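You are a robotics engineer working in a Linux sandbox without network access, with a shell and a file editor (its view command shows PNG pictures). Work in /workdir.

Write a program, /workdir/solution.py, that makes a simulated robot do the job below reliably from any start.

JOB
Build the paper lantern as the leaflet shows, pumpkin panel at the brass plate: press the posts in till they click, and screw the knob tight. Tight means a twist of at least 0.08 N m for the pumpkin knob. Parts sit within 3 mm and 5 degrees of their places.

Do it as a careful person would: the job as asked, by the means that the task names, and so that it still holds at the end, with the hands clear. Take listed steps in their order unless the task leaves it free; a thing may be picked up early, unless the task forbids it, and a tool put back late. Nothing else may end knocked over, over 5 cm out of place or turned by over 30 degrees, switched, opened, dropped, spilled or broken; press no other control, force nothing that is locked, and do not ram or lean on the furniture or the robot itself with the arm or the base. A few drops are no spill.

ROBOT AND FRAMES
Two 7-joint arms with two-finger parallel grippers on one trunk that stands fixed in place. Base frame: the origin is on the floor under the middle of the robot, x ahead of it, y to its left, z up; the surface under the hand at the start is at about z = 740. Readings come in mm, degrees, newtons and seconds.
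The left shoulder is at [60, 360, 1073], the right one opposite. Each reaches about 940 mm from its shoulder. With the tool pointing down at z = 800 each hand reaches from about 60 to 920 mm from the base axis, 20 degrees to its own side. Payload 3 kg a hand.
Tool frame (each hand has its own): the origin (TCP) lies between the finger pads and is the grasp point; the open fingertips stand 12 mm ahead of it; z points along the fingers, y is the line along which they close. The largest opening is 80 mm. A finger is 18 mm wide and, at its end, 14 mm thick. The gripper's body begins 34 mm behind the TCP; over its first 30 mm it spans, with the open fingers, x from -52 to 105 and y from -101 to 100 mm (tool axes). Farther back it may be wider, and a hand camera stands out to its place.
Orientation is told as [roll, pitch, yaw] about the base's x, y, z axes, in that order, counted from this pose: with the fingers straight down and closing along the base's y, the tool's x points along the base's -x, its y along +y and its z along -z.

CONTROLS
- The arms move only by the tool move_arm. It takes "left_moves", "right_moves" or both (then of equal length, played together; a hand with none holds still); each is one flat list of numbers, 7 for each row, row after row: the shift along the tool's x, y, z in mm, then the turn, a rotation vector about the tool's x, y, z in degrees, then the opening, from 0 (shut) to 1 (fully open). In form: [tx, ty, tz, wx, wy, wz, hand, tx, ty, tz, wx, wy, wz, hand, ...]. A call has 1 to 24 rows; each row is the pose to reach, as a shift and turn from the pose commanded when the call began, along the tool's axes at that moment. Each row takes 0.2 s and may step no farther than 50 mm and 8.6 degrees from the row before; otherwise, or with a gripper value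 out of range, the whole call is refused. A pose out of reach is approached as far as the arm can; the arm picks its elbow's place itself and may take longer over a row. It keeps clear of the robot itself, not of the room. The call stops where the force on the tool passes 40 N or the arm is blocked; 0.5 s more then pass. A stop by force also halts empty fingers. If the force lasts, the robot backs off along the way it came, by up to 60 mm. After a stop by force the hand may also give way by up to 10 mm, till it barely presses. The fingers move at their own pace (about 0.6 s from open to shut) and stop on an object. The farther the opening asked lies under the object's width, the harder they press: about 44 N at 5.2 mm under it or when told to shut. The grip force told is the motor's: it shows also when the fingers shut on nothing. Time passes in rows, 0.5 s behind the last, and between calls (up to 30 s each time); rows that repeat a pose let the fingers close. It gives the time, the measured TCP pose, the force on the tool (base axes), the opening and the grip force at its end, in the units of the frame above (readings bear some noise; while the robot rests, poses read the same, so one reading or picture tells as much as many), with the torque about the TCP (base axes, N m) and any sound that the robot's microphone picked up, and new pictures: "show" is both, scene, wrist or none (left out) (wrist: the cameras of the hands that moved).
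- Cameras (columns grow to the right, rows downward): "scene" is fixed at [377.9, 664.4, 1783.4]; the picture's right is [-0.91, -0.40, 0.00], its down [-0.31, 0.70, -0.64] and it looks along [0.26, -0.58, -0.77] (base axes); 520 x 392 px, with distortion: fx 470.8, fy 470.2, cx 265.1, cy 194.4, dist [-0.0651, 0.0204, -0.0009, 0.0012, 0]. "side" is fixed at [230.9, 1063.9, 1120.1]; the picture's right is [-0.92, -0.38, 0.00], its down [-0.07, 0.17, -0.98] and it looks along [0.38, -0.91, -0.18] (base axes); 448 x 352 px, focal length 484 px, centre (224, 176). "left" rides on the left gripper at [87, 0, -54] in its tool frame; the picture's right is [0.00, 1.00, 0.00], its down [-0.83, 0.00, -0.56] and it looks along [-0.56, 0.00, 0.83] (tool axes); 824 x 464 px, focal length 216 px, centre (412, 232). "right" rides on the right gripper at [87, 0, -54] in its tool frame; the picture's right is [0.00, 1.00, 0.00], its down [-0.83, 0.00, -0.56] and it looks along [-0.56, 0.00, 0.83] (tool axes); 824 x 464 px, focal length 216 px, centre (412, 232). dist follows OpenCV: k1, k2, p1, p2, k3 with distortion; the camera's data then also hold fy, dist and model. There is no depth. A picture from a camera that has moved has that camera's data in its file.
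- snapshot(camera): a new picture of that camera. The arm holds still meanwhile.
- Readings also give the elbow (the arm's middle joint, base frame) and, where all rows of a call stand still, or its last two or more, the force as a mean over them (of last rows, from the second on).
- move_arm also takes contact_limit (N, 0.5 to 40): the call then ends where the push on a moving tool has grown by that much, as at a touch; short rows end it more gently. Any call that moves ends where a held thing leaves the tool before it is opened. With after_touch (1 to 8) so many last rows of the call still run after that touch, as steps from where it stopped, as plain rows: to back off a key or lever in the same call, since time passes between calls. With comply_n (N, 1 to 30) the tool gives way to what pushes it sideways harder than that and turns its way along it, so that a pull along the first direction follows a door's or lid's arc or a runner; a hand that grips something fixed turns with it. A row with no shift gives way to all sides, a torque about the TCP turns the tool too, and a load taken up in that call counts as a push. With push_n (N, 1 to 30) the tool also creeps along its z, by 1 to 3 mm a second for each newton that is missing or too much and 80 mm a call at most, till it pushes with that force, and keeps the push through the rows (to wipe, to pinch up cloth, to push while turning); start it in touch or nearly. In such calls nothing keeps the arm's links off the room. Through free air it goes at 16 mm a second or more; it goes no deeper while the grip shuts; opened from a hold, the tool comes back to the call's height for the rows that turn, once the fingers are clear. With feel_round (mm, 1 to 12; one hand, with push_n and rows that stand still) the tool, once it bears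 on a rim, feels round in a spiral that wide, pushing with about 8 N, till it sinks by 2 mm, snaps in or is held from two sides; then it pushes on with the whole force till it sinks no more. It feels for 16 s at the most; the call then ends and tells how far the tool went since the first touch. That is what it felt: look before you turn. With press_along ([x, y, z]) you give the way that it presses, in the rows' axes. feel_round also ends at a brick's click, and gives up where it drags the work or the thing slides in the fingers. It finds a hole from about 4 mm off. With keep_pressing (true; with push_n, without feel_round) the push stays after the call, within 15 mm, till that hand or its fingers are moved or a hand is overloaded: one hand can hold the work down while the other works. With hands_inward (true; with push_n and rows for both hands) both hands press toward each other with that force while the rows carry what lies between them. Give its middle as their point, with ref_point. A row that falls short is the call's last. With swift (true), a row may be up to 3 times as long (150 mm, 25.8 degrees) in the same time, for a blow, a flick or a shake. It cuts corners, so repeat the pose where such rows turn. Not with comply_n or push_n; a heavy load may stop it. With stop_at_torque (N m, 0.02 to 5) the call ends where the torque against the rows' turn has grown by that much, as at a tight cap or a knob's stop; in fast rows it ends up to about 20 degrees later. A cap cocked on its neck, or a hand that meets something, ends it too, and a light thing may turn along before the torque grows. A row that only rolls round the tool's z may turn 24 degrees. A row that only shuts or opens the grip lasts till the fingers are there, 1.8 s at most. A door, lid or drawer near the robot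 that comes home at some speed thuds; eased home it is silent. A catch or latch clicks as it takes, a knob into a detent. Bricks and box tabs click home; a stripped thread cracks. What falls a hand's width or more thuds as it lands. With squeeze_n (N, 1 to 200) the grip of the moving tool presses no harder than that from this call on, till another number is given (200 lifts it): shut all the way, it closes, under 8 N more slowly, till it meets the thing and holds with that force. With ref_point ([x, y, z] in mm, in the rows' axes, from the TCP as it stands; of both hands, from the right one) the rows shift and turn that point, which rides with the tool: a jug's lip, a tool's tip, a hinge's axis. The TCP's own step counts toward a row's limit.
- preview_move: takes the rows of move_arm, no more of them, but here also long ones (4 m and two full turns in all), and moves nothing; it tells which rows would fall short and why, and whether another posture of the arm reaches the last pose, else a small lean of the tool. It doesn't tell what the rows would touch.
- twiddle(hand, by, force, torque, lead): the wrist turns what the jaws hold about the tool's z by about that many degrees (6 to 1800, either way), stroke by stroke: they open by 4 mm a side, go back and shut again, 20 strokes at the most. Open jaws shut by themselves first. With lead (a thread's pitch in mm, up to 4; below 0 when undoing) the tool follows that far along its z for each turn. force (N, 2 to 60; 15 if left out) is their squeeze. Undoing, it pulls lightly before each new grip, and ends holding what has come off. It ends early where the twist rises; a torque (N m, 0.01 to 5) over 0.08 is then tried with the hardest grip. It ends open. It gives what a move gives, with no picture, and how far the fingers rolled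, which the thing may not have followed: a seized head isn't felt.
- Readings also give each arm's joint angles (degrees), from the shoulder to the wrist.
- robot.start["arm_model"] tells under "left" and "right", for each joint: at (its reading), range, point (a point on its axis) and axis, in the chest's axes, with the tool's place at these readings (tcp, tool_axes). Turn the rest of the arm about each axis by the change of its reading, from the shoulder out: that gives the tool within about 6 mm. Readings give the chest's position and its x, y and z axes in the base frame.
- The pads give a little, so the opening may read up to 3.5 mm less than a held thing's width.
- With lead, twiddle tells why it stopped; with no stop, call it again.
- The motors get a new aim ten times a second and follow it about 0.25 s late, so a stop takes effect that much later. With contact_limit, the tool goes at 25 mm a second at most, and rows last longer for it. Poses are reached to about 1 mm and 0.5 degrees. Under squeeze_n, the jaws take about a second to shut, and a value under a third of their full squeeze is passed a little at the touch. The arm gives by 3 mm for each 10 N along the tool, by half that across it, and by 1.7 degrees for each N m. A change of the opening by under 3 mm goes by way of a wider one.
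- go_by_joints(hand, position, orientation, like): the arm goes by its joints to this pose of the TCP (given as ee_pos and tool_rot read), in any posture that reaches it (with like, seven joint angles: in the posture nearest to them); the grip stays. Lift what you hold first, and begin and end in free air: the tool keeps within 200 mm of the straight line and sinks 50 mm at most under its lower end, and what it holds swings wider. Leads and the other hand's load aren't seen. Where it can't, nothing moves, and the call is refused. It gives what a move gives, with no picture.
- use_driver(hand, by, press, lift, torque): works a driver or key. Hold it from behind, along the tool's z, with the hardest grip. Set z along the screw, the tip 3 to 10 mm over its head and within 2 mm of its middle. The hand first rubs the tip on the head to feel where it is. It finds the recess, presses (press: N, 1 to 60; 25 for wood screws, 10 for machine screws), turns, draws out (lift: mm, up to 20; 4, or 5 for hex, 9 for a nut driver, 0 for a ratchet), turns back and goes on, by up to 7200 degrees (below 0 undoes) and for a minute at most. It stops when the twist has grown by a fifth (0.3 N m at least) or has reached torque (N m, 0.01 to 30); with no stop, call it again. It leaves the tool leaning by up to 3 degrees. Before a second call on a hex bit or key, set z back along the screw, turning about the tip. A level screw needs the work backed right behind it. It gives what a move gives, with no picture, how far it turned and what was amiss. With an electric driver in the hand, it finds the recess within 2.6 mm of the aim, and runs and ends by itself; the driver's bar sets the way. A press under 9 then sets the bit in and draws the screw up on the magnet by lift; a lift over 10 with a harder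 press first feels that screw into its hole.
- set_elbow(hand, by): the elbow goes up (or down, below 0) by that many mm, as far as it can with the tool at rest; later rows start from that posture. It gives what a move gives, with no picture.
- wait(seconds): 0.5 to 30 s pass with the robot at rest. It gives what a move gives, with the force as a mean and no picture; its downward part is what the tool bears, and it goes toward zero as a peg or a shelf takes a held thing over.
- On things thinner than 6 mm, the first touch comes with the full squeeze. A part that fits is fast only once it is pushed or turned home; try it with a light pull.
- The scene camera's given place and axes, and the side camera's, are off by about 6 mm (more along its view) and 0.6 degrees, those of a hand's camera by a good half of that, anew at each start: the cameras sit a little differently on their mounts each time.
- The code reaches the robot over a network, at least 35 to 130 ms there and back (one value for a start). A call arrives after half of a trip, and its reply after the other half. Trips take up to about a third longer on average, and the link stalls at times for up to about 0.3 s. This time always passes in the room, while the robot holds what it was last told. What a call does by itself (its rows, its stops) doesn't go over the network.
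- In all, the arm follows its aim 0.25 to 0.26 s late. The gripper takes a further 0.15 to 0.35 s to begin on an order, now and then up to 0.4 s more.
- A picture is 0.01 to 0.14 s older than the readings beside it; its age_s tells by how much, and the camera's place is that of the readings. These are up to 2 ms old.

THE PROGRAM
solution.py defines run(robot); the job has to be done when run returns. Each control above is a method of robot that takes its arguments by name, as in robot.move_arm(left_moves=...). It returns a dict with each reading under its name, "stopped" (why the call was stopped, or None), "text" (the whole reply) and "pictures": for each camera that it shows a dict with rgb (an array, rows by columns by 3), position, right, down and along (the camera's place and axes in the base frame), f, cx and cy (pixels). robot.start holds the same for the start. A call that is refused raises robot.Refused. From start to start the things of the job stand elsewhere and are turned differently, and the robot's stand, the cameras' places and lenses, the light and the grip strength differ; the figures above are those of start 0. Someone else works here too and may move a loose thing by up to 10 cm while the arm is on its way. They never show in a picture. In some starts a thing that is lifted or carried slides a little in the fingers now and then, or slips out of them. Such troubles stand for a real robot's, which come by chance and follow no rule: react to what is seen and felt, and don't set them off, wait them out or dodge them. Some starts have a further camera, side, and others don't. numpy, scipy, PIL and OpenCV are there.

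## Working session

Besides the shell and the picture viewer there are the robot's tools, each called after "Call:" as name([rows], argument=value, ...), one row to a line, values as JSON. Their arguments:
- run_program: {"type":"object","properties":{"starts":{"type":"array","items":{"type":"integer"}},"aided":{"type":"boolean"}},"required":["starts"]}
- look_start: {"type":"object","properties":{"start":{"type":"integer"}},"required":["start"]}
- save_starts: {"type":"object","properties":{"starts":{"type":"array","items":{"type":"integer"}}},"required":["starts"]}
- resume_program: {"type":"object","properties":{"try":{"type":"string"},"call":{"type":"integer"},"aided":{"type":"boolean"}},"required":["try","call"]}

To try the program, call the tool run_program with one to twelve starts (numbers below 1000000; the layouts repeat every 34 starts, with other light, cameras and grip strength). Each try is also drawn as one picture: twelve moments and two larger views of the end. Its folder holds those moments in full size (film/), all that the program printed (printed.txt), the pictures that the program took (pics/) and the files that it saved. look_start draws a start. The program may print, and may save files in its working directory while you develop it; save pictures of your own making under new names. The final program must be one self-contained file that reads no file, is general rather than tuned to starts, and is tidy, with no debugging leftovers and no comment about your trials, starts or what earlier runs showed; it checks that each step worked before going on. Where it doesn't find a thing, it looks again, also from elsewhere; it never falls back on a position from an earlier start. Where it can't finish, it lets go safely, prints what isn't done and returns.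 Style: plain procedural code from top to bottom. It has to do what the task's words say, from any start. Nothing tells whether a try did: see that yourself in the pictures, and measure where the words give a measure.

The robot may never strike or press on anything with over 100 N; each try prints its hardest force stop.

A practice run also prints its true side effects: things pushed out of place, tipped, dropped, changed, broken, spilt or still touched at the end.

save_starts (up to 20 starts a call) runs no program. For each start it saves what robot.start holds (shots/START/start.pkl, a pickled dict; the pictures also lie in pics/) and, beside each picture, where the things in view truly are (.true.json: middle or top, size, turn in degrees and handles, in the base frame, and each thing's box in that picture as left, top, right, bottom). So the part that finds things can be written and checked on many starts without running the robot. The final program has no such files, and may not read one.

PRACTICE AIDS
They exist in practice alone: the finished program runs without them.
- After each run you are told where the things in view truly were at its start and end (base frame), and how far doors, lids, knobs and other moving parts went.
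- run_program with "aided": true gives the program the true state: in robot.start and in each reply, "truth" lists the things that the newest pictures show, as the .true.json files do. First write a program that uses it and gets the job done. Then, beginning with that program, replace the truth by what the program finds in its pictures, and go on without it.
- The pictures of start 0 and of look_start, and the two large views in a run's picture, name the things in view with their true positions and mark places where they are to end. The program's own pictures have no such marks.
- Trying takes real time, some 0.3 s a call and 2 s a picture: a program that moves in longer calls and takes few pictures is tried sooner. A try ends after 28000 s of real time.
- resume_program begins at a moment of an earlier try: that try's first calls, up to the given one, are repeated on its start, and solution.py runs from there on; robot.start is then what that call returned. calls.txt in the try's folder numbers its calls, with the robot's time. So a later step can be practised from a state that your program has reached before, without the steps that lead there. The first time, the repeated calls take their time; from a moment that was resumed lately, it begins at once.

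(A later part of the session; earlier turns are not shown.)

```bash
cd /workdir; cat src/a_geometry.py src/b_kit.py src/c_vision.py
```

```text
"""Builds the paper lantern: posts, tea light, four panels, roof and knob.

Every part is modelled as a few convex pieces. The same pieces serve to find the part in
the hand cameras' pictures, to measure its pose by its edges, and to keep the hands clear.
Lengths are in mm, angles in degrees, and poses are 4 x 4 matrices in the base frame.
"""
import itertools

import cv2
import numpy as np
from scipy.ndimage import gaussian_filter1d, map_coordinates
from scipy.spatial import ConvexHull
from scipy.spatial.transform import Rotation


# ---------------------------------------------------------------- poses

def pose(position=(0, 0, 0), turn=(0, 0, 0)):
    """The pose with this position and this rotation vector."""
    matrix = np.eye(4)
    matrix[:3, :3] = Rotation.from_rotvec(turn, degrees=True).as_matrix()
    matrix[:3, 3] = position
    return matrix


def upright(x, y, z, yaw=0.0):
    return pose((x, y, z), (0, 0, yaw))


def shifted(matrix, x=0.0, y=0.0, z=0.0):
    return pose((x, y, z)) @ matrix


def turn_of(matrix):
    return Rotation.from_matrix(matrix[:3, :3]).as_rotvec(degrees=True)


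def yaw_of(matrix):
    return np.degrees(np.arctan2(-matrix[0, 1], matrix[1, 1]))


def lean_of(matrix):
    return np.degrees(np.arccos(min(1.0, abs(matrix[2, 2]))))


def apart(a, b):
    """The level distance between two poses."""
    return np.linalg.norm(a[:2, 3] - b[:2, 3])


def carried(matrix, points):
    return np.asarray(points, float) @ matrix[:3, :3].T + matrix[:3, 3]


inverse = np.linalg.inv


# ---------------------------------------------------------------- shapes

def piece(points, colour=None, inset=3.0, solid=True):
    """A convex piece. Its colour shows at least inset mm deep inside its outline."""
    points = np.array(points, float)
    planes = np.unique(ConvexHull(points).equations.round(5), axis=0) if solid else None
    return {"points": points, "planes": planes, "colour": colour, "inset": inset}


def corners(xs, ys, zs):
    return list(itertools.product(xs, ys, zs))


def lathed(profile, x=0.0, y=0.0, count=24):
    """Points on a round body, from its (radius, height) pairs."""
    angles = np.linspace(0, 2 * np.pi, count, endpoint=False)
    return [(x + r * np.cos(a), y + r * np.sin(a), z) for r, z in profile for a in angles]


def placed(shape, matrix):
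    back = inverse(matrix)
    return [dict(p, points=carried(matrix, p["points"]),
                 planes=None if p["planes"] is None else p["planes"] @ back) for p in shape]


# ---------------------------------------------------------------- the kit and the hand

TABLE_Z = 740.0
MAT_Z = 746.0
MAT_HALF = np.array([150.0, 400.0])
FOOT_TOP = 16.0
SOCKETS = [(47.0, -47.0), (47.0, 47.0), (-47.0, -47.0), (-47.0, 47.0)]
POST_SEAT = 6.0
POST_IN_RACK = 2.0
ROOF_SEAT = 126.0
STUD_TOP = 51.0
KNOB_SEAT = 42.0
LOOSE = ("tea light", "knob", "roof")

# Each shape has its origin in the middle of its underside. The foot's brass plate faces its -x,
# and a panel's front faces its -x.
FOOT = ([piece(lathed([(24.4, 21.9)]), "brass", 1.5, solid=False),
         piece(corners((-62, 62), (-62, 62), (0, 16)), "dark", 4.0),
         piece(corners((-62.7, -52.7), (-22.1, 22.1), (16,)), "brass", 0, solid=False)]
        + [piece(corners((x - 6.3, x + 6.3), (y - 6.3, y + 6.3), (16,)), "hole", 0, solid=False)
           for x, y in SOCKETS])
POST = [piece(corners((-8.85, 8.85), (-8.85, 8.85), (10, 118.2)) + corners((-7, 7), (-7, 7), (120,)), "dark", 3.0),
        piece(lathed([(2.75, 120), (2.75, 124.8), (1.4, 127.3)], count=12), "brass", 2.0)]
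PANEL_POINTS = corners((-1.5, 1.5), (-41.2, 41.2), (3, 108.1)) + corners((-1.5, 1.5), (-37.3, 37.3), (0,))
HOLDER = [piece(corners((-8.5, 8.5), (-30, 30), (0, 20)))]
RACK = [piece(corners((-15, 15), (-31, 31), (-2, 10)))]
TEA_LIGHT = [piece(lathed([(18.95, 0), (18.95, 17.8)]), "white", 4.0),
             piece(lathed([(2, 17.8), (4, 26), (0.5, 37)], count=8))]
ROOF = [piece(corners((-40, 40), (-40, 40), (5.5,)), "purple", 4.0, solid=False),
        piece(corners((-61.7, 61.7), (-61.7, 61.7), (0, 5)), "dark", 4.0),
        piece(corners((-38, 38), (-38, 38), (5,)) + corners((-16.5, 16.5), (-16.5, 16.5), (21,))),
        piece(corners((-16.5, 16.5), (-16.5, 16.5), (21, 42))),
        piece(lathed([(2.9, 42), (2.9, 49), (2, 51.2)], count=12), "brass", 0)]
KNOB = [piece(lathed([(14.7 * np.cos(a), 11.3 + 14 * np.sin(a)) for a in np.radians(range(-54, 55, 18))], count=16),
              "orange", 4.0),
        piece(lathed([(2.5, 22), (2, 28)], count=6))]
LEAFLET = [piece(corners((0,), (-210, 210), (0,)) + corners((172,), (-210, 210), (265,))
                 + corners((193,), (-200, 200), (0,)), "white", 8.0)]

HAND_BODY = [piece(corners((-19, 19), (-101, 101), (-34,)) + corners((-31, 31), (-103, 103), (-95, -105))),
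             piece(corners((-53, -28), (-15, 15), (-43, -79))),
             piece(corners((72, 108), (-15, 15), (-47, -81))),
             piece(corners((75,), (-5, 5), (-64, -74)) + corners((28,), (-5, 5), (-85, -95))),
             piece(lathed([(45, -105), (45, -200)], count=12))]


def gripper_shape(opening):
    shape = list(HAND_BODY)
    for side in (-1, 1):
        near = opening / 2
        shape.append(piece(corners((-9, 9), (side * near, side * (near + 15)), (12.4, -10))))
        shape.append(piece(corners((-9, 9), (side * (near + 7), side * (near + 15)), (-8,))
                           + corners((-11, 11), (side * (near + 14), side * (near + 30)), (-26, -34))))
    return shape


def part(shape, **facts):
    """What is known of a part. To find it: the height it rests at, the yaws to try, the stand it
    sits in, and how far its pose may be off. To grip it: the hands, the height of the grip, the
    width there, and the yaws, tilts and slides of the hand that hold it well. To fit it: its seat
    in the lantern, how deep it goes in, and the push that takes it there."""
    return {"shape": shape, "level": MAT_Z, "yaws": (0,), "stand": [], "spread": (5, 5, 0, 0, 0, 5),
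            "hands": ("right", "left"), "squeeze": 60, "grip_yaws": range(0, 360, 15), "tilts": (0,),
            "slides": (0,), "asides": (0,), "push": 4, "swings": range(-12, 13, 2), "has_front": False, **facts}


def post(x, y):
    return part(POST, level=MAT_Z + POST_IN_RACK, stand=RACK, spread=(4, 4, 0, 0.3, 0.3, 3), hands=("left", "right"),
                height=98, width=17.6, opening=40, grip_yaws=(0, 180), tilts=(0, 8, 16, -8, -16, 24),
                seat=upright(x, y, POST_SEAT), depth=10, push=12, swings=(0,))


def panel(colour, side, hands):
    return part([piece(PANEL_POINTS, colour)], stand=HOLDER, spread=(4, 4, 0, 0, 0.5, 3), hands=hands,
                height=97, width=2.4, opening=25, grip_yaws=(90, -90), tilts=(0, 8, -8, 16, -16, 22, -22, 28, -28),
                slides=(0, 10, -10, 20, -20), seat=upright(0, 0, 0, side) @ upright(-47, 0, FOOT_TOP), depth=109,
                has_front=True)


def kit():
    """The parts in the order of the leaflet's steps."""
    return {"foot": part(FOOT, yaws=range(-45, 45, 15), height=29.4, width=46.1, opening=64, squeeze=30,
                         tilts=(0, 6, -6, 12, -12), has_front=True),
            **{f"post {number}": post(x, y) for number, (x, y) in enumerate(SOCKETS, 1)},
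            "tea light": part(TEA_LIGHT, level=MAT_Z - 2, spread=(5, 5, 4, 3, 3, 0), height=19.5, width=36.3,
                              opening=58, squeeze=30, asides=(0, 8, -8, 14, -14), seat=upright(0, 0, FOOT_TOP),
                              depth=6),
            "acorn panel": panel("red", -90, ("right", "left")),
            "leaf panel": panel("green", 180, ("left", "right")),
            "bat panel": panel("purple", 90, ("right", "left")),
            "pumpkin panel": panel("orange", 0, ("left", "right")),
            "roof": part(ROOF, yaws=range(-40, 50, 10), spread=(5, 5, 1, 0.5, 0.5, 5), height=36, width=33.8,
                         opening=55, grip_yaws=(0, 90, 180, 270), tilts=(0, 10, -10), asides=(0, 8, -8, 14, -14),
                         seat=upright(0, 0, ROOF_SEAT), depth=8, push=6),
            "knob": part(KNOB, spread=(5, 5, 2, 0, 0, 0), height=15.5, width=27.7, opening=50, squeeze=30,
                         asides=(0, 8, -8, 14, -14), seat=upright(0, 0, ROOF_SEAT + KNOB_SEAT), depth=9)}


# ---------------------------------------------------------------- seeing

# Where a hand camera sits by design: its right, down and viewing axes and its place, in the tool frame.
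CAMERA_PITCH = np.radians(34.25)
CAMERA_MOUNT = np.array([[0, -np.cos(CAMERA_PITCH), -np.sin(CAMERA_PITCH), 87],
                         [1, 0, 0, 0],
                         [0, -np.sin(CAMERA_PITCH), np.cos(CAMERA_PITCH), -54],
                         [0, 0, 0, 1]])
MAT_RGB = np.array([125.0, 180.0, 152.0])
# For each colour: weights on red, green and blue that grow toward the inside of such a piece.
CONTRAST = {"dark": (-0.33, -0.34, -0.33), "hole": (-0.66, -0.68, -0.66), "brass": (0.7, 0.3, -1.0),
            "purple": (0.2, -1.0, 0.8), "white": (0.3, 0.0, 0.7), "orange": (1.0, -0.4, -0.6),
            "red": (0.6, -0.8, -0.2), "green": (0.0, 0.8, -1.0)}

mounts = {"left": CAMERA_MOUNT.copy(), "right": CAMERA_MOUNT.copy()}
gains = {}


def white_balance(rgb):
    """The gain on each channel that gives the cutting mat its known colour."""
    r, g, b = rgb.reshape(-1, 3).astype(float).T
    greenish = (g > 1.15 * r) & (b > 0.65 * g) & (b < 1.15 * g) & (g > 50) & (g < 250)
    if greenish.sum() < 3000:
        return None
    return MAT_RGB / np.median(np.c_[r, g, b][greenish], axis=0)


def colour_masks(rgb):
    hue, sat, val = cv2.split(cv2.cvtColor(cv2.GaussianBlur(rgb, (0, 0), 0.7), cv2.COLOR_RGB2HSV))
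    return {"dark": (val < 115) & (sat < 0.3 + 8 / (val + 1)),
            "brass": (hue > 30) & (hue < 70) & (sat > 0.5),
            "purple": (hue > 250) & (hue < 305) & (sat > 0.33),
            "white": (sat < 0.17) & (val > 135),
            "orange": (hue > 10) & (hue < 34) & (sat > 0.56),
            "red": ((hue > 340) | (hue < 10)) & (sat > 0.5),
            "green": (hue > 70) & (hue < 112) & (sat > 0.42),
            "mat": (hue > 120) & (hue < 185) & (sat > 0.14)}


def make_view(hand, picture, tool, opening):
    gain = white_balance(picture["rgb"])
    if gain is not None:
        gains[hand] = gain
    rgb = (picture["rgb"] * gains.get(hand, np.ones(3))).astype(np.float32)
    return {"hand": hand, "tool": tool, "rgb": rgb, "masks": colour_masks(rgb), "f": picture["f"],
            "centre": np.array([picture["cx"], picture["cy"]]) - 0.5,
            "fingers": placed(gripper_shape(opening), tool)}


def camera_of(view):
    return view["tool"] @ mounts[view["hand"]]


def project(view, points, camera=None):
    local = carried(inverse(camera_of(view) if camera is None else camera), points)
    return local[..., :2] / np.maximum(local[..., 2:], 1e-3) * view["f"] + view["centre"]


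def in_picture(view, pixels, border=4):
    height, width = view["rgb"].shape[:2]
    return np.all((pixels > border) & (pixels < np.array([width, height]) - 1 - border), axis=-1)


def blocked(eye, points, pieces, margin):
    """Which of the points lie behind one of the pieces, each grown by the margin."""
    result = np.zeros(len(points), bool)
    for p in pieces:
        if p["planes"] is None:
            continue
        normals, offsets = p["planes"][:, :3], p["planes"][:, 3] - margin
        start = normals @ eye + offsets
        facing = start > 0
        if facing.any():
            end = points @ normals.T + offsets
            near = np.flatnonzero((end[:, facing] < 0).all(axis=1))
            if len(near):
                crossing = start / (start - end[near] + 1e-12)
                leave = np.where((end[near] > 0) & ~facing, crossing, 1.0).min(axis=1)
                result[near] |= crossing[:, facing].max(axis=1) < leave
    return result


def outlines(view, shape, others, spacing=4.0):
    """The visible outline of each coloured piece: (piece, points, outward normals in the
    picture, outward steps of 1 mm in space, number of points on the whole outline)."""
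    camera = camera_of(view)
    eye = camera[:3, 3]
    found = []
    for p in shape:
        if p["colour"] is None or ((p["points"] - eye) @ camera[:3, 2]).min() < 10:
            continue
        pixels = project(view, p["points"])
        order = cv2.convexHull(pixels.astype(np.float32), returnPoints=False)[:, 0]
        ring, flat = p["points"][order], pixels[order]
        sides = np.roll(flat, -1, axis=0) - flat
        lengths = np.linalg.norm(sides, axis=1) + 1e-9
        ends = np.cumsum(lengths)
        along = np.linspace(0, ends[-1], int(np.clip(ends[-1] / spacing, 12, 240)), endpoint=False) + 0.5
        if len(ring) < 10:
            short = (lengths > 2.5) & (lengths < 3 * spacing)
            along = np.concatenate([along] + [ends[short] - share * lengths[short] for share in (0.35, 0.5, 0.65)])
        side = np.minimum(np.searchsorted(ends, along), len(ends) - 1)
        part = (1 - (ends[side] - along) / lengths[side])[:, None]
        points = ring[side] * (1 - part) + np.roll(ring, -1, axis=0)[side] * part
        normals = np.c_[sides[side, 1], -sides[side, 0]] / lengths[side, None]
        outward = normals @ camera[:3, :2].T
        keep = in_picture(view, project(view, points)) & ~blocked(eye, points, view["fingers"], 1.5)
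        keep &= ~blocked(eye, points, shape, -0.3) & ~blocked(eye, points, others, 0.5)
        alike = [q for q in shape + others if q["colour"] == p["colour"] and q is not p]
        keep &= ~blocked(eye, eye + 3 * (points + 1.5 * outward - eye), alike, 0.0)
        if keep.any():
            found.append((p, points[keep], normals[keep], outward[keep], len(points)))
    return found


def colour_at(view, colour, points):
    pixels = project(view, points)
    inside = in_picture(view, pixels, 0)
    columns, rows = np.moveaxis(np.where(inside[..., None], pixels, 0).round().astype(int), -1, 0)
    return view["masks"][colour][rows, columns] & inside


def match(view, shape, others, shifts=np.zeros((1, 3))):
    """For each shift of the shape, how much of its outline parts its colour from another.
    A shape that is mostly hidden scores low."""
    total, weight, whole = np.zeros(len(shifts)), 0.0, 0.0
    for p, points, _, outward, count in outlines(view, shape, others, spacing=7.0):
        if p["inset"] > 0:
            inner = colour_at(view, p["colour"], points - p["inset"] * outward + shifts[:, None])
            outer = colour_at(view, p["colour"], points + 4.5 * outward + shifts[:, None])
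            total += np.sqrt(len(points)) * (inner & ~outer).mean(axis=1)
            weight += np.sqrt(len(points))
            whole += np.sqrt(count)
    return total / max(weight, 0.7 * whole, 3.0)


def search(view, shape, others, centre, span, yaws=(0,), tile=60.0, step=3.0):
    """Likely poses of the shape within span of the centre pose, as (score, pose), the best first."""
    offsets = np.arange(-tile / 2, tile / 2, step)
    shifts = np.array([(x, y, 0.0) for x in offsets for y in offsets])

    def best_near(start):
        scores = match(view, placed(shape, start), others, shifts)
        return scores.max(), shifted(start, *np.median(shifts[scores >= scores.max() - 0.02], axis=0))

    def distinct(candidates):
        kept = []
        for score, where in sorted(candidates, key=lambda item: -item[0]):
            if all(apart(where, other) > 35 for _, other in kept):
                kept.append((score, where))
        return kept[:6]

    counts = np.ceil(np.asarray(span) / tile - 0.5).astype(int)
    tiles = [shifted(centre, i * tile, j * tile) for i, j in itertools.product(*(range(-n, n + 1) for n in counts))]
    found = distinct(best_near(middle) for middle in tiles if colour_at(
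        view, shape[0]["colour"], carried(middle, shape[0]["points"])[:, None] + shifts[::3]).any())
    return distinct(best_near(where @ upright(0, 0, 0, yaw)) for _, where in found for yaw in yaws)


def edges_near(view, colour, pixels, normals, reach):
    """The nearest edge of this colour along each normal: (offsets in pixels, contrasts)."""
    key = "contrast " + colour
    if key not in view:
        view[key] = view["rgb"] @ np.array(CONTRAST[colour], np.float32)
    steps = np.arange(-reach - 2, reach + 2.01, 0.25)
    tangents = np.c_[-normals[:, 1], normals[:, 0]]
    profile = 0
    for aside in (-1.0, 0.0, 1.0):
        line = pixels[:, None] + normals[:, None] * steps[:, None] + aside * tangents[:, None]
        profile = profile + map_coordinates(view[key], [line[..., 1], line[..., 0]], order=1, mode="nearest") / 3
    slope = -8 * gaussian_filter1d(profile, 2.4, axis=1, order=1, mode="nearest")
    peaks = (slope[:, 1:-1] >= slope[:, :-2]) & (slope[:, 1:-1] > slope[:, 2:]) & (abs(steps[1:-1]) <= reach)
    merit = np.where(peaks, slope[:, 1:-1] * np.exp(-0.5 * (steps[1:-1] / reach) ** 2), 0)
    best, rows = merit.argmax(axis=1) + 1, np.arange(len(pixels))
    before, top, after = slope[rows, best - 1], slope[rows, best], slope[rows, best + 1]
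    fraction = np.clip(0.5 * (before - after) / np.minimum(before - 2 * top + after, -1e-6), -1, 1)
    return steps[best] + 0.25 * fraction, np.where(merit.max(axis=1) > 0, top, 0)


def balanced_mean(values, normals):
    """The mean over an outline, in which its upright and its level stretches count alike."""
    return np.mean(values @ normals ** 2 / (np.sum(normals ** 2, axis=0) + 1e-9))


def edge_share(view, shape, others):
    """How well the outline of each piece lies on edges in the picture, from 0 to 1."""
    shares = [0.0]
    for p, points, normals, _, _ in outlines(view, shape, others):
        offsets, contrast = edges_near(view, p["colour"], project(view, points), normals, 3)
        shares.append(balanced_mean(np.clip((contrast - 8) / 25, 0, 1) * np.exp(-(offsets / 2) ** 2), normals))
    return np.sum(shares) / max(1, len(shares) - 1)


def refine(views, shape, others, start, spread, reaches=(5, 3, 2, 1.5), calibrate=False):
    """Fits the shape's edges to the views, from the start pose. The spread tells how far the pose
    may be off: shifts along and turns about its own axes. With calibrate, the camera's mount is
    fitted too. Returns the pose and the share of the outline that fits."""
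    hand, before = views[0]["hand"], dict(mounts)
    spread = np.r_[spread, (4, 4, 4, 0.6, 0.6, 0.6) if calibrate else np.zeros(6)]
    free = np.flatnonzero(spread)
    change = np.zeros(12)

    def misses(values):
        where, askew = start @ pose(values[:3], values[3:6]), pose(values[6:9], values[9:])
        return np.concatenate([
            ((project(view, carried(where, points), view["tool"] @ before[view["hand"]] @ askew) - seen) * normals).sum(1)
            for view, points, normals, seen, _ in marks])

    share = 0.0
    for reach in reaches:
        where = start @ pose(change[:3], change[3:6])
        marks = []
        for view in views:
            for p, points, normals, _, _ in outlines(view, placed(shape, where), others):
                pixels = project(view, points)
                offsets, contrast = edges_near(view, p["colour"], pixels, normals, reach)
                marks.append((view, carried(inverse(where), points), normals, pixels + normals * offsets[:, None],
                              np.clip((contrast - 8) / 25, 0, 1)))
        if not marks:
            return start, 0.0
        trust = np.concatenate([mark[4] for mark in marks])
        for _ in range(4):
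            miss = misses(change)
            slopes = np.stack([(misses(change + 0.01 * np.eye(12)[i]) - miss) / 0.01 for i in free], axis=1)
            weights = trust / (1 + (miss / (0.3 * reach)) ** 2) ** 2
            prior = 1 / spread[free] ** 2
            change[free] -= np.linalg.solve(slopes.T @ (weights[:, None] * slopes) + np.diag(prior),
                                            slopes.T @ (weights * miss) + prior * change[free])
        share = balanced_mean((abs(misses(change)) < 1.0) & (trust > 0), np.vstack([mark[2] for mark in marks]))
        mounts[hand] = before[hand] @ pose(change[6:9], change[9:])
    return start @ pose(change[:3], change[3:6]), share
```

```bash
cd /workdir; cat src/d_motion.py src/e_finding.py src/f_planning.py
```

```text
# ---------------------------------------------------------------- moving

SHOULDERS = {"left": np.array([60.0, 360.0, 1073.0]), "right": np.array([60.0, -360.0, 1073.0])}
MIRROR = {"left": -1, "right": 1}
DOWN = np.diag([-1.0, 1.0, -1.0, 1.0])

link = {"robot": None, "reply": None, "sounds": ""}
aims, aim_weights, openings = {}, {}, {}


class Stuck(Exception):
    """The job can't go on."""


def pointing_down(x, y, z, yaw=0.0, tilt=0.0):
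    """A tool pose. The tilt leans the hand toward its camera."""
    return upright(x, y, z, yaw) @ pose(turn=(0, -tilt, 0)) @ DOWN


def reading(hand, name):
    return np.array(link["reply"][f"{hand}_{name}"], float)


def tool_pose(hand):
    turn = Rotation.from_euler("xyz", reading(hand, "tool_rot"), degrees=True).as_rotvec(degrees=True)
    return pose(reading(hand, "ee_pos"), turn) @ DOWN


def take_aim(hand):
    """Takes the measured pose for the commanded one."""
    aims[hand], aim_weights[hand] = tool_pose(hand), 1


def command(control, **arguments):
    reply = link["reply"] = getattr(link["robot"], control)(**arguments)
    link["sounds"] += " ".join(line for line in reply["text"].splitlines() if line.startswith("heard"))
    return reply


def stance(hand, tool):
    """The tool's position, its lean about x and y, and its yaw counted within the wrist's range."""
    axis = np.cross((0, 0, -1), tool[:3, 2])
    lean = axis / (np.linalg.norm(axis) + 1e-12) * lean_of(tool)
    middle = wrist_middle(hand, tool)
    yaw = (yaw_of(pose(turn=-lean) @ tool @ DOWN) - middle + 180) % 360 - 180 + middle
    return np.r_[tool[:3, 3], lean[:2], yaw]


def bearing(hand, where):
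    x, y, _ = where[:3, 3] - SHOULDERS[hand]
    return np.degrees(np.arctan2(y, x))


def wrist_middle(hand, tool):
    """The yaw at which the wrist is in the middle of its range."""
    return bearing(hand, tool) + 45 * MIRROR[hand]


def spare_reach(hand, tool):
    wrist = tool[:3, 3] - 207 * tool[:3, 2] - SHOULDERS[hand]
    along = wrist @ tool[:3, 2]
    return 715 - np.hypot(along, np.sqrt(wrist @ wrist - along ** 2) - 88)


def can_reach(hand, tool):
    return spare_reach(hand, tool) > 0 and abs(stance(hand, tool)[5] - wrist_middle(hand, tool)) < 148


def drawn_in(hand, tool):
    """The pose, drawn toward the shoulder until it is within reach."""
    inward = SHOULDERS[hand][:2] - tool[:2, 3]
    for _ in range(3):
        tool = shifted(tool, *(inward / np.linalg.norm(inward) * max(0, -spare_reach(hand, tool))))
    return tool


def play(hand, poses, **options):
    """Sends the poses as rows, and keeps track of the commanded pose. True if all were reached."""
    for first in range(0, len(poses), 20):
        part = poses[first:first + 20]
        steps = [inverse(aims[hand]) @ p for p in part]
        rows = [float(v) for s in steps for v in (*s[:3, 3], *turn_of(s), openings[hand] / 80)]
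        reply = command("move_arm", **{hand + "_moves": rows}, **options)
        if reply["stopped"] or "out of reach" in reply["text"]:
            take_aim(hand)
            return False
        aims[hand] = part[-1]
        if np.linalg.norm(reading(hand, "ft_force")) < 2.5:
            aim_weights[hand] = min(aim_weights[hand] + 1, 8)
            miss = inverse(aims[hand]) @ tool_pose(hand)
            aims[hand] = aims[hand] @ pose(miss[:3, 3] / aim_weights[hand], turn_of(miss) / aim_weights[hand])
    return True


def move(hand, *way, step=45.0, turn=7.5, **options):
    """Goes through the poses in straight lines."""
    poses, start = [], stance(hand, aims[hand])
    for target in way:
        end = stance(hand, target)
        count = int(np.ceil(max(np.linalg.norm(end[:3] - start[:3]) / step, np.linalg.norm(end[3:] - start[3:]) / turn)))
        poses += [pose(v[:3], (v[3], v[4], 0)) @ upright(0, 0, 0, v[5]) @ DOWN
                  for v in np.linspace(start, end, count + 1)[1:]]
        start = end
    return play(hand, poses, **options)


def elbow_swing(hand):
    """How far the elbow stands off the upright plane through the shoulder and the wrist."""
    wrist = aims[hand] @ pose((0, 0, -207))
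    return abs(carried(upright(0, 0, 0, -bearing(hand, wrist)), reading(hand, "elbow") - SHOULDERS[hand])[1])


def set_opening(hand, opening, **options):
    openings[hand] = opening
    play(hand, [aims[hand]] * 5, **options)
    return float(reading(hand, "width"))


def look(hand):
    picture = link["robot"].snapshot(camera=hand)["pictures"][hand]
    return make_view(hand, picture, tool_pose(hand), float(reading(hand, "width")))


# ---------------------------------------------------------------- finding

# Poses (x, y, z, yaw), counted from the mat's middle, from which the right hand's camera overlooks
# its side of the table. The left hand's are their mirror images.
LOOKOUTS = [(50, -330, 265, 90), (-150, -330, 285, 0), (-170, -130, 285, 0)]
FURTHER_LOOKOUTS = [(50, -200, 265, 0), (-130, -330, 265, 90), (-90, -80, 265, 130), (-200, -200, 265, -45)]
FIRST_LOOKOUTS = [(560, -130, 1030, 0), (480, -200, 1100, 0), (640, -250, 1050, 45)]
RESTS = {"left": (430, 340, 1060), "right": (430, -340, 1060)}
REST_JOINTS = [0, -31, 0, 150, 0, 60, 0]
TABLE_SPAN = (210, 510)

things = {}


def body_of(name):
    return placed(things[name]["shape"], things[name]["pose"])


def scenery(*left_out):
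    return [p for name, thing in things.items() if "pose" in thing and name not in left_out for p in body_of(name)]


def rest(hand):
    """Takes the hand out of the other's way, and its elbow back on top, away from the wall."""
    if apart(aims[hand], pose(RESTS[hand])) > 5 and travel(hand, pointing_down(*RESTS[hand])) and elbow_swing(hand) > 30:
        command("go_by_joints", hand=hand, position=list(RESTS[hand]), orientation=[0, 0, 0], like=REST_JOINTS)
        take_aim(hand)
        note("reset", hand, elbow_swing(hand), aims[hand], link["reply"][hand + "_joint angles"])


def travel(hand, target):
    """Takes the hand, and what it holds, to the target, over the top of everything on the table."""
    if apart(target, pose(RESTS[hand])) > 5:
        rest("left" if hand == "right" else "right")
    if apart(aims[hand], target) > 12 or np.linalg.norm(turn_of(inverse(aims[hand]) @ target)) > 6:
        held = [name for name, thing in things.items() if thing.get("hand") == hand]
        load = [p for name in held for p in placed(things[name]["shape"], things[name]["held"])]
        points = np.vstack([p["points"] for p in gripper_shape(80) + load])
        hang = max(-(points @ tool[2, :3]).min() for tool in (aims[hand], target)) + (35 if held else 15)
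        level = max([MAT_Z + 130] + [p["points"][:, 2].max() for p in scenery("leaflet", *held)]) + hang
        if not move(hand, *[drawn_in(hand, shifted(t, z=max(0, level - t[2, 3]))) for t in (aims[hand], target)]):
            return False
        if elbow_swing(hand) > 75:
            command("set_elbow", hand=hand, by=150)
            take_aim(hand)
            note("elbow", hand, elbow_swing(hand), reading(hand, "elbow"))
    return move(hand, target)


def look_from(hand, tool):
    travel(hand, drawn_in(hand, tool))
    return look(hand)


def overlook(hand, spots):
    side = MIRROR[hand]
    return [look_from(hand, things["mat"]["pose"] @ pointing_down(x, side * y, z, side * yaw)) for x, y, z, yaw in spots]


def best_pose(name, views, centre, span):
    """The pose of the thing on which the two clearest views agree, or None."""
    thing = things[name]
    shape, others = thing["shape"] + thing["stand"], scenery(name)
    starts, found = [], []
    for view in views:
        for score, start in search(view, shape, others, centre, span, thing["yaws"])[:2]:
            if score > 0.5 and all(apart(start, other) > 8 for other in starts):
                starts.append(start)
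    for start in starts:
        where, share = refine(views, shape, others, start, thing["spread"], (8, 5, 3, 2, 1.5))
        scores = sorted(match(view, placed(shape, where), others)[0] for view in views)[-2:]
        note("candidate", name, where, share, scores)
        if scores[0] > 0.55 and scores[-1] > 0.7:
            found.append((sum(scores) + share, where))
    return max(found, key=lambda item: item[0])[1] if found else None


def find(name, views=()):
    """Searches the whole table for the thing, with more views from elsewhere until it shows."""
    thing = things[name]
    thing.pop("pose", None)
    views = list(views)
    for spots in ([] if views else LOOKOUTS, FURTHER_LOOKOUTS):
        views += overlook("right", spots) + overlook("left", spots)
        where = best_pose(name, views, upright(*things["mat"]["pose"][:2, 3], thing["level"]), TABLE_SPAN)
        if where is not None:
            thing["pose"] = where
            return
    raise Stuck(f"the {name} is not to be found")


def measure(name, view):
    """Measures the thing from close by, also if it has been moved. False if it is not near."""
    thing = things[name]
    others = scenery(name)
    where, share = refine([view], thing["shape"], others, thing["pose"], thing["spread"], (8, 5, 3, 2, 1.5))
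    score = match(view, placed(thing["shape"], where), others)[0]
    note("measure", name, where, share, score)
    if share < 0.5 or (share < 0.7 and score < 0.5):
        where = best_pose(name, [view], upright(*thing["pose"][:2, 3], thing["level"], yaw_of(thing["pose"])), (130, 130))
    if where is not None:
        thing["pose"] = where
    return where is not None


def turn_plate_forward(views):
    """Of the foot's four sides, the one that isn't dark has the brass plate."""
    plate = corners((-60, -57, -55), (-15, -5, 5, 15), (FOOT_TOP,))
    things["foot"]["pose"] = min((things["foot"]["pose"] @ upright(0, 0, 0, yaw) for yaw in (0, 90, 180, 270)),
                                 key=lambda side: sum(colour_at(v, "dark", carried(side, plate)).sum() for v in views))


def calibrate(hand, wide_views):
    """Finds how the hand's camera sits on its mount, from views all round the foot."""
    for _ in range(3):
        foot = things["foot"]["pose"]
        views = [look_from(hand, upright(*foot[:2, 3], MAT_Z, bearing(hand, foot) + MIRROR[hand] * yaw)
                           @ pointing_down(-short, 0, z))
                 for yaw, short, z in ((-70, 20, 165), (0, 10, 235), (0, 60, 165), (110, 20, 165))]
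        mounts[hand] = CAMERA_MOUNT.copy()
        where, share = refine(views + wide_views, FOOT, [], foot, (10, 10, 0, 0, 0, 5), (12, 8, 5, 3, 2, 1.5, 1.5),
                              calibrate=True)
        shares = [refine([view], FOOT, [], where, (0.2, 0.2, 0, 0, 0, 0.1), (1.5,))[1] for view in views + wide_views]
        note("calibrate", hand, where, share, shares, inverse(CAMERA_MOUNT) @ mounts[hand])
        if min(shares[:4]) > 0.45:
            things["foot"]["pose"] = where
            return
        wide_views = overlook(hand, LOOKOUTS)
        find("foot", wide_views)
        turn_plate_forward(wide_views)
    raise Stuck(f"the {hand} camera's views of the foot don't agree")


def find_mat(views):
    """The pose of the cutting mat, from the ground that shows its colour, or None."""
    xs, ys = np.arange(400, 1050, 3.0), np.arange(-700, 700, 3.0)
    ground = np.stack([*np.meshgrid(xs, ys, indexing="ij"), np.full((len(xs), len(ys)), MAT_Z)], axis=-1)
    green = np.any([colour_at(view, "mat", ground) for view in views], axis=0).astype(np.uint8)
    green = cv2.morphologyEx(green, cv2.MORPH_OPEN, np.ones((7, 7)))
    if not green.any():
        return None
    middle, size, angle = cv2.minAreaRect(ground[green > 0][:, :2].astype(np.float32))
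    note("mat", middle, size, angle)
    return upright(*middle, MAT_Z, (angle + 45) % 90 - 45) if np.allclose(sorted(size), 2 * MAT_HALF, atol=50) else None


def survey():
    """Calibrates both cameras and finds the mat, the leaflet and every part."""
    views = []
    for spot in FIRST_LOOKOUTS:
        views.append(look_from("right", pointing_down(*spot)))
        mat = find_mat(views)
        if mat is not None:
            break
    else:
        raise Stuck("the mat is not to be found")
    things.update(kit(), mat=part([], pose=mat), stands=part([], pose=np.eye(4)))
    views = overlook("right", LOOKOUTS)
    find("foot", views)
    turn_plate_forward(views)
    calibrate("right", views)
    views += overlook("left", LOOKOUTS)
    calibrate("left", views[len(LOOKOUTS):])
    closer = find_mat(views)
    things["mat"]["pose"] = mat = mat if closer is None else closer
    leaflets = [item for view in views for item in search(view, LEAFLET, [], mat @ upright(200, 0, -6), (90, 330))[:1]]
    if leaflets:
        things["leaflet"] = part(LEAFLET, pose=max(leaflets, key=lambda item: item[0])[1])
        note("leaflet", things["leaflet"]["pose"], [s for s, _ in leaflets])
    for name in sorted(list(kit())[1:], key=lambda name: -np.ptp(things[name]["shape"][0]["points"], axis=0).sum()):
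        find(name, views)
        note("found", name, things[name]["pose"])
        things["stands"]["shape"] += placed(things[name]["stand"], things[name]["pose"])
        things[name]["stand"] = []
    posts = [name for name in things if name.startswith("post")]
    for name, where in zip(posts, sorted((things[name]["pose"] for name in posts), key=lambda p: p[1, 3])):
        things[name]["pose"] = where


# ---------------------------------------------------------------- planning

def surface_points(shape, spacing=6.0):
    points = []
    for p in shape:
        for a, b, c in p["points"][ConvexHull(p["points"]).simplices]:
            count = int(max(np.linalg.norm([a - b, b - c, c - a], axis=1)) / spacing) + 1
            points += [a + (i * (b - a) + j * (c - a)) / count for i in range(count + 1) for j in range(count + 1 - i)]
    points = np.array(points)
    return points[np.unique((points / (0.7 * spacing)).round(), axis=0, return_index=True)[1]]


BODY_POINTS = surface_points(HAND_BODY)
FINGER_POINTS = surface_points(gripper_shape(0)[-2:], 4.0)


def clearance(points, pieces, limit=20.0):
    """How far the points stay from the pieces, up to the limit."""
    low, high = points.min(axis=0) - limit, points.max(axis=0) + limit
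    for p in pieces:
        if p["planes"] is not None and (p["points"].max(axis=0) > low).all() and (p["points"].min(axis=0) < high).all():
            limit = min(limit, (points @ p["planes"][:, :3].T + p["planes"][:, 3]).max(axis=1).min())
    return limit


def comes_down_clear(tool, opening, others, own, margin):
    """Whether the hand can come straight down to this pose round the own pieces, clear of all else."""
    finger = FINGER_POINTS + (0, opening / 2, 0)
    fingers, body = carried(tool, np.vstack([finger, finger * (1, -1, 1)])), carried(tool, BODY_POINTS)
    return body[:, 2].min() > MAT_Z + margin and all(
        clearance(fingers + (0, 0, up), others, margin) >= margin
        and clearance(body + (0, 0, up), others + own, margin) >= margin for up in (0, 20, 45, 75, 105))


def grips(thing, tilts):
    """The ways to grip the thing, the plainest first: (hand, yaw, tool pose in the thing's frame, aside)."""
    def oddness(way):
        hand, yaw, tilt, slide, aside = way
        turned = abs((yaw_of(thing["pose"]) + yaw + 180) % 360 - 180)
        return 40 * thing["hands"].index(hand) + abs(tilt) + abs(slide) / 2 + abs(aside) + turned / 40

    for hand, yaw, tilt, slide, aside in sorted(itertools.product(
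            thing["hands"], thing["grip_yaws"], tilts, thing["slides"], thing["asides"]), key=oddness):
        yield hand, yaw, upright(0, 0, thing["height"], yaw) @ pointing_down(slide, 0, 0, 0, tilt), aside


def plan_grip(name, goal, tilts=None):
    """A grip with which a hand can both take the thing and put it at the goal, or None."""
    thing = things[name]
    others = scenery(name)

    def works(hand, where, grip, opening, rise):
        return (can_reach(hand, where @ grip) and can_reach(hand, shifted(where @ grip, z=rise))
                and comes_down_clear(where @ grip, opening, others, placed(thing["shape"], where), margin))

    for margin in (9.0, 4.0, 2.0):
        for hand, yaw, grip, aside in grips(thing, tilts or thing["tilts"]):
            opening = min(80, thing["opening"] + 2 * abs(aside))
            if works(hand, thing["pose"], grip @ pose((0, aside, 0)), opening, 50):
                for turn in (0,) if thing["has_front"] else (-yaw, 90 - yaw, -90 - yaw, 180 - yaw):
                    if works(hand, goal @ upright(0, 0, 3, turn), grip, thing["opening"], thing.get("depth", 0) + 30):
                        note("plan", name, hand, yaw, stance(hand, thing["pose"] @ grip), aside, turn, margin)
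                        return {"hand": hand, "grip": grip, "aside": aside, "opening": opening, "turn": turn}
    return None


def mat_spots(border, step):
    mat, half = things["mat"]["pose"], MAT_HALF - border
    return [mat @ upright(x, y, 0) for x in np.arange(-half[0], half[0], step) for y in np.arange(-half[1], half[1], step)]


def in_the_way(name, where, spot):
    """Whether the loose thing, standing there, would hinder the foot's move to the spot or the work there."""
    radius = np.linalg.norm(things[name]["shape"][0]["points"][:, :2], axis=1).max() + (30 if name == "roof" else 0)
    track = np.linspace(things["foot"]["pose"][:2, 3], spot[:2, 3], 12)
    return abs(track - where[:2, 3]).max(axis=1).min() < 72 + radius or apart(where, spot) < 115 + 0.7 * radius


def choose_spot():
    """Where on the mat to build: near the foot, with room, and where both hands reach every side."""
    fixed = [thing["pose"] for name, thing in things.items() if "post" in name or "panel" in name]
    spots = [spot for spot in mat_spots(72, 6.0) if min(apart(spot, other) for other in fixed) > 112
             and spare_reach("left", spot @ pointing_down(47, 0, 240)) > 4
             and spare_reach("right", spot @ pointing_down(0, 47, 240)) > 4]
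    if not spots:
        raise Stuck("there is no free spot on the mat that both hands reach")
    return min(spots, key=lambda spot: apart(spot, things["foot"]["pose"])
               + 100 * sum(in_the_way(name, things[name]["pose"], spot) for name in LOOSE))


def parking_spots(name, spot):
    """Free places on the mat for a loose thing, the roomiest first."""
    others = [p["points"][:, :2] for p in scenery(name, "leaflet")]
    border = 90 if name == "roof" else 30

    def merit(where):
        room = min(np.linalg.norm(np.clip(where[:2, 3], p.min(axis=0), p.max(axis=0)) - where[:2, 3]) for p in others)
        return min(room, border + 60) + 0.3 * min(apart(where, spot), 180) - 0.05 * apart(where, things[name]["pose"])

    return sorted((where for where in mat_spots(border, 15.0) if not in_the_way(name, where, spot)
                   and spare_reach("right", where @ pointing_down(0, 0, 20)) > 10), key=merit, reverse=True)[:3]
```

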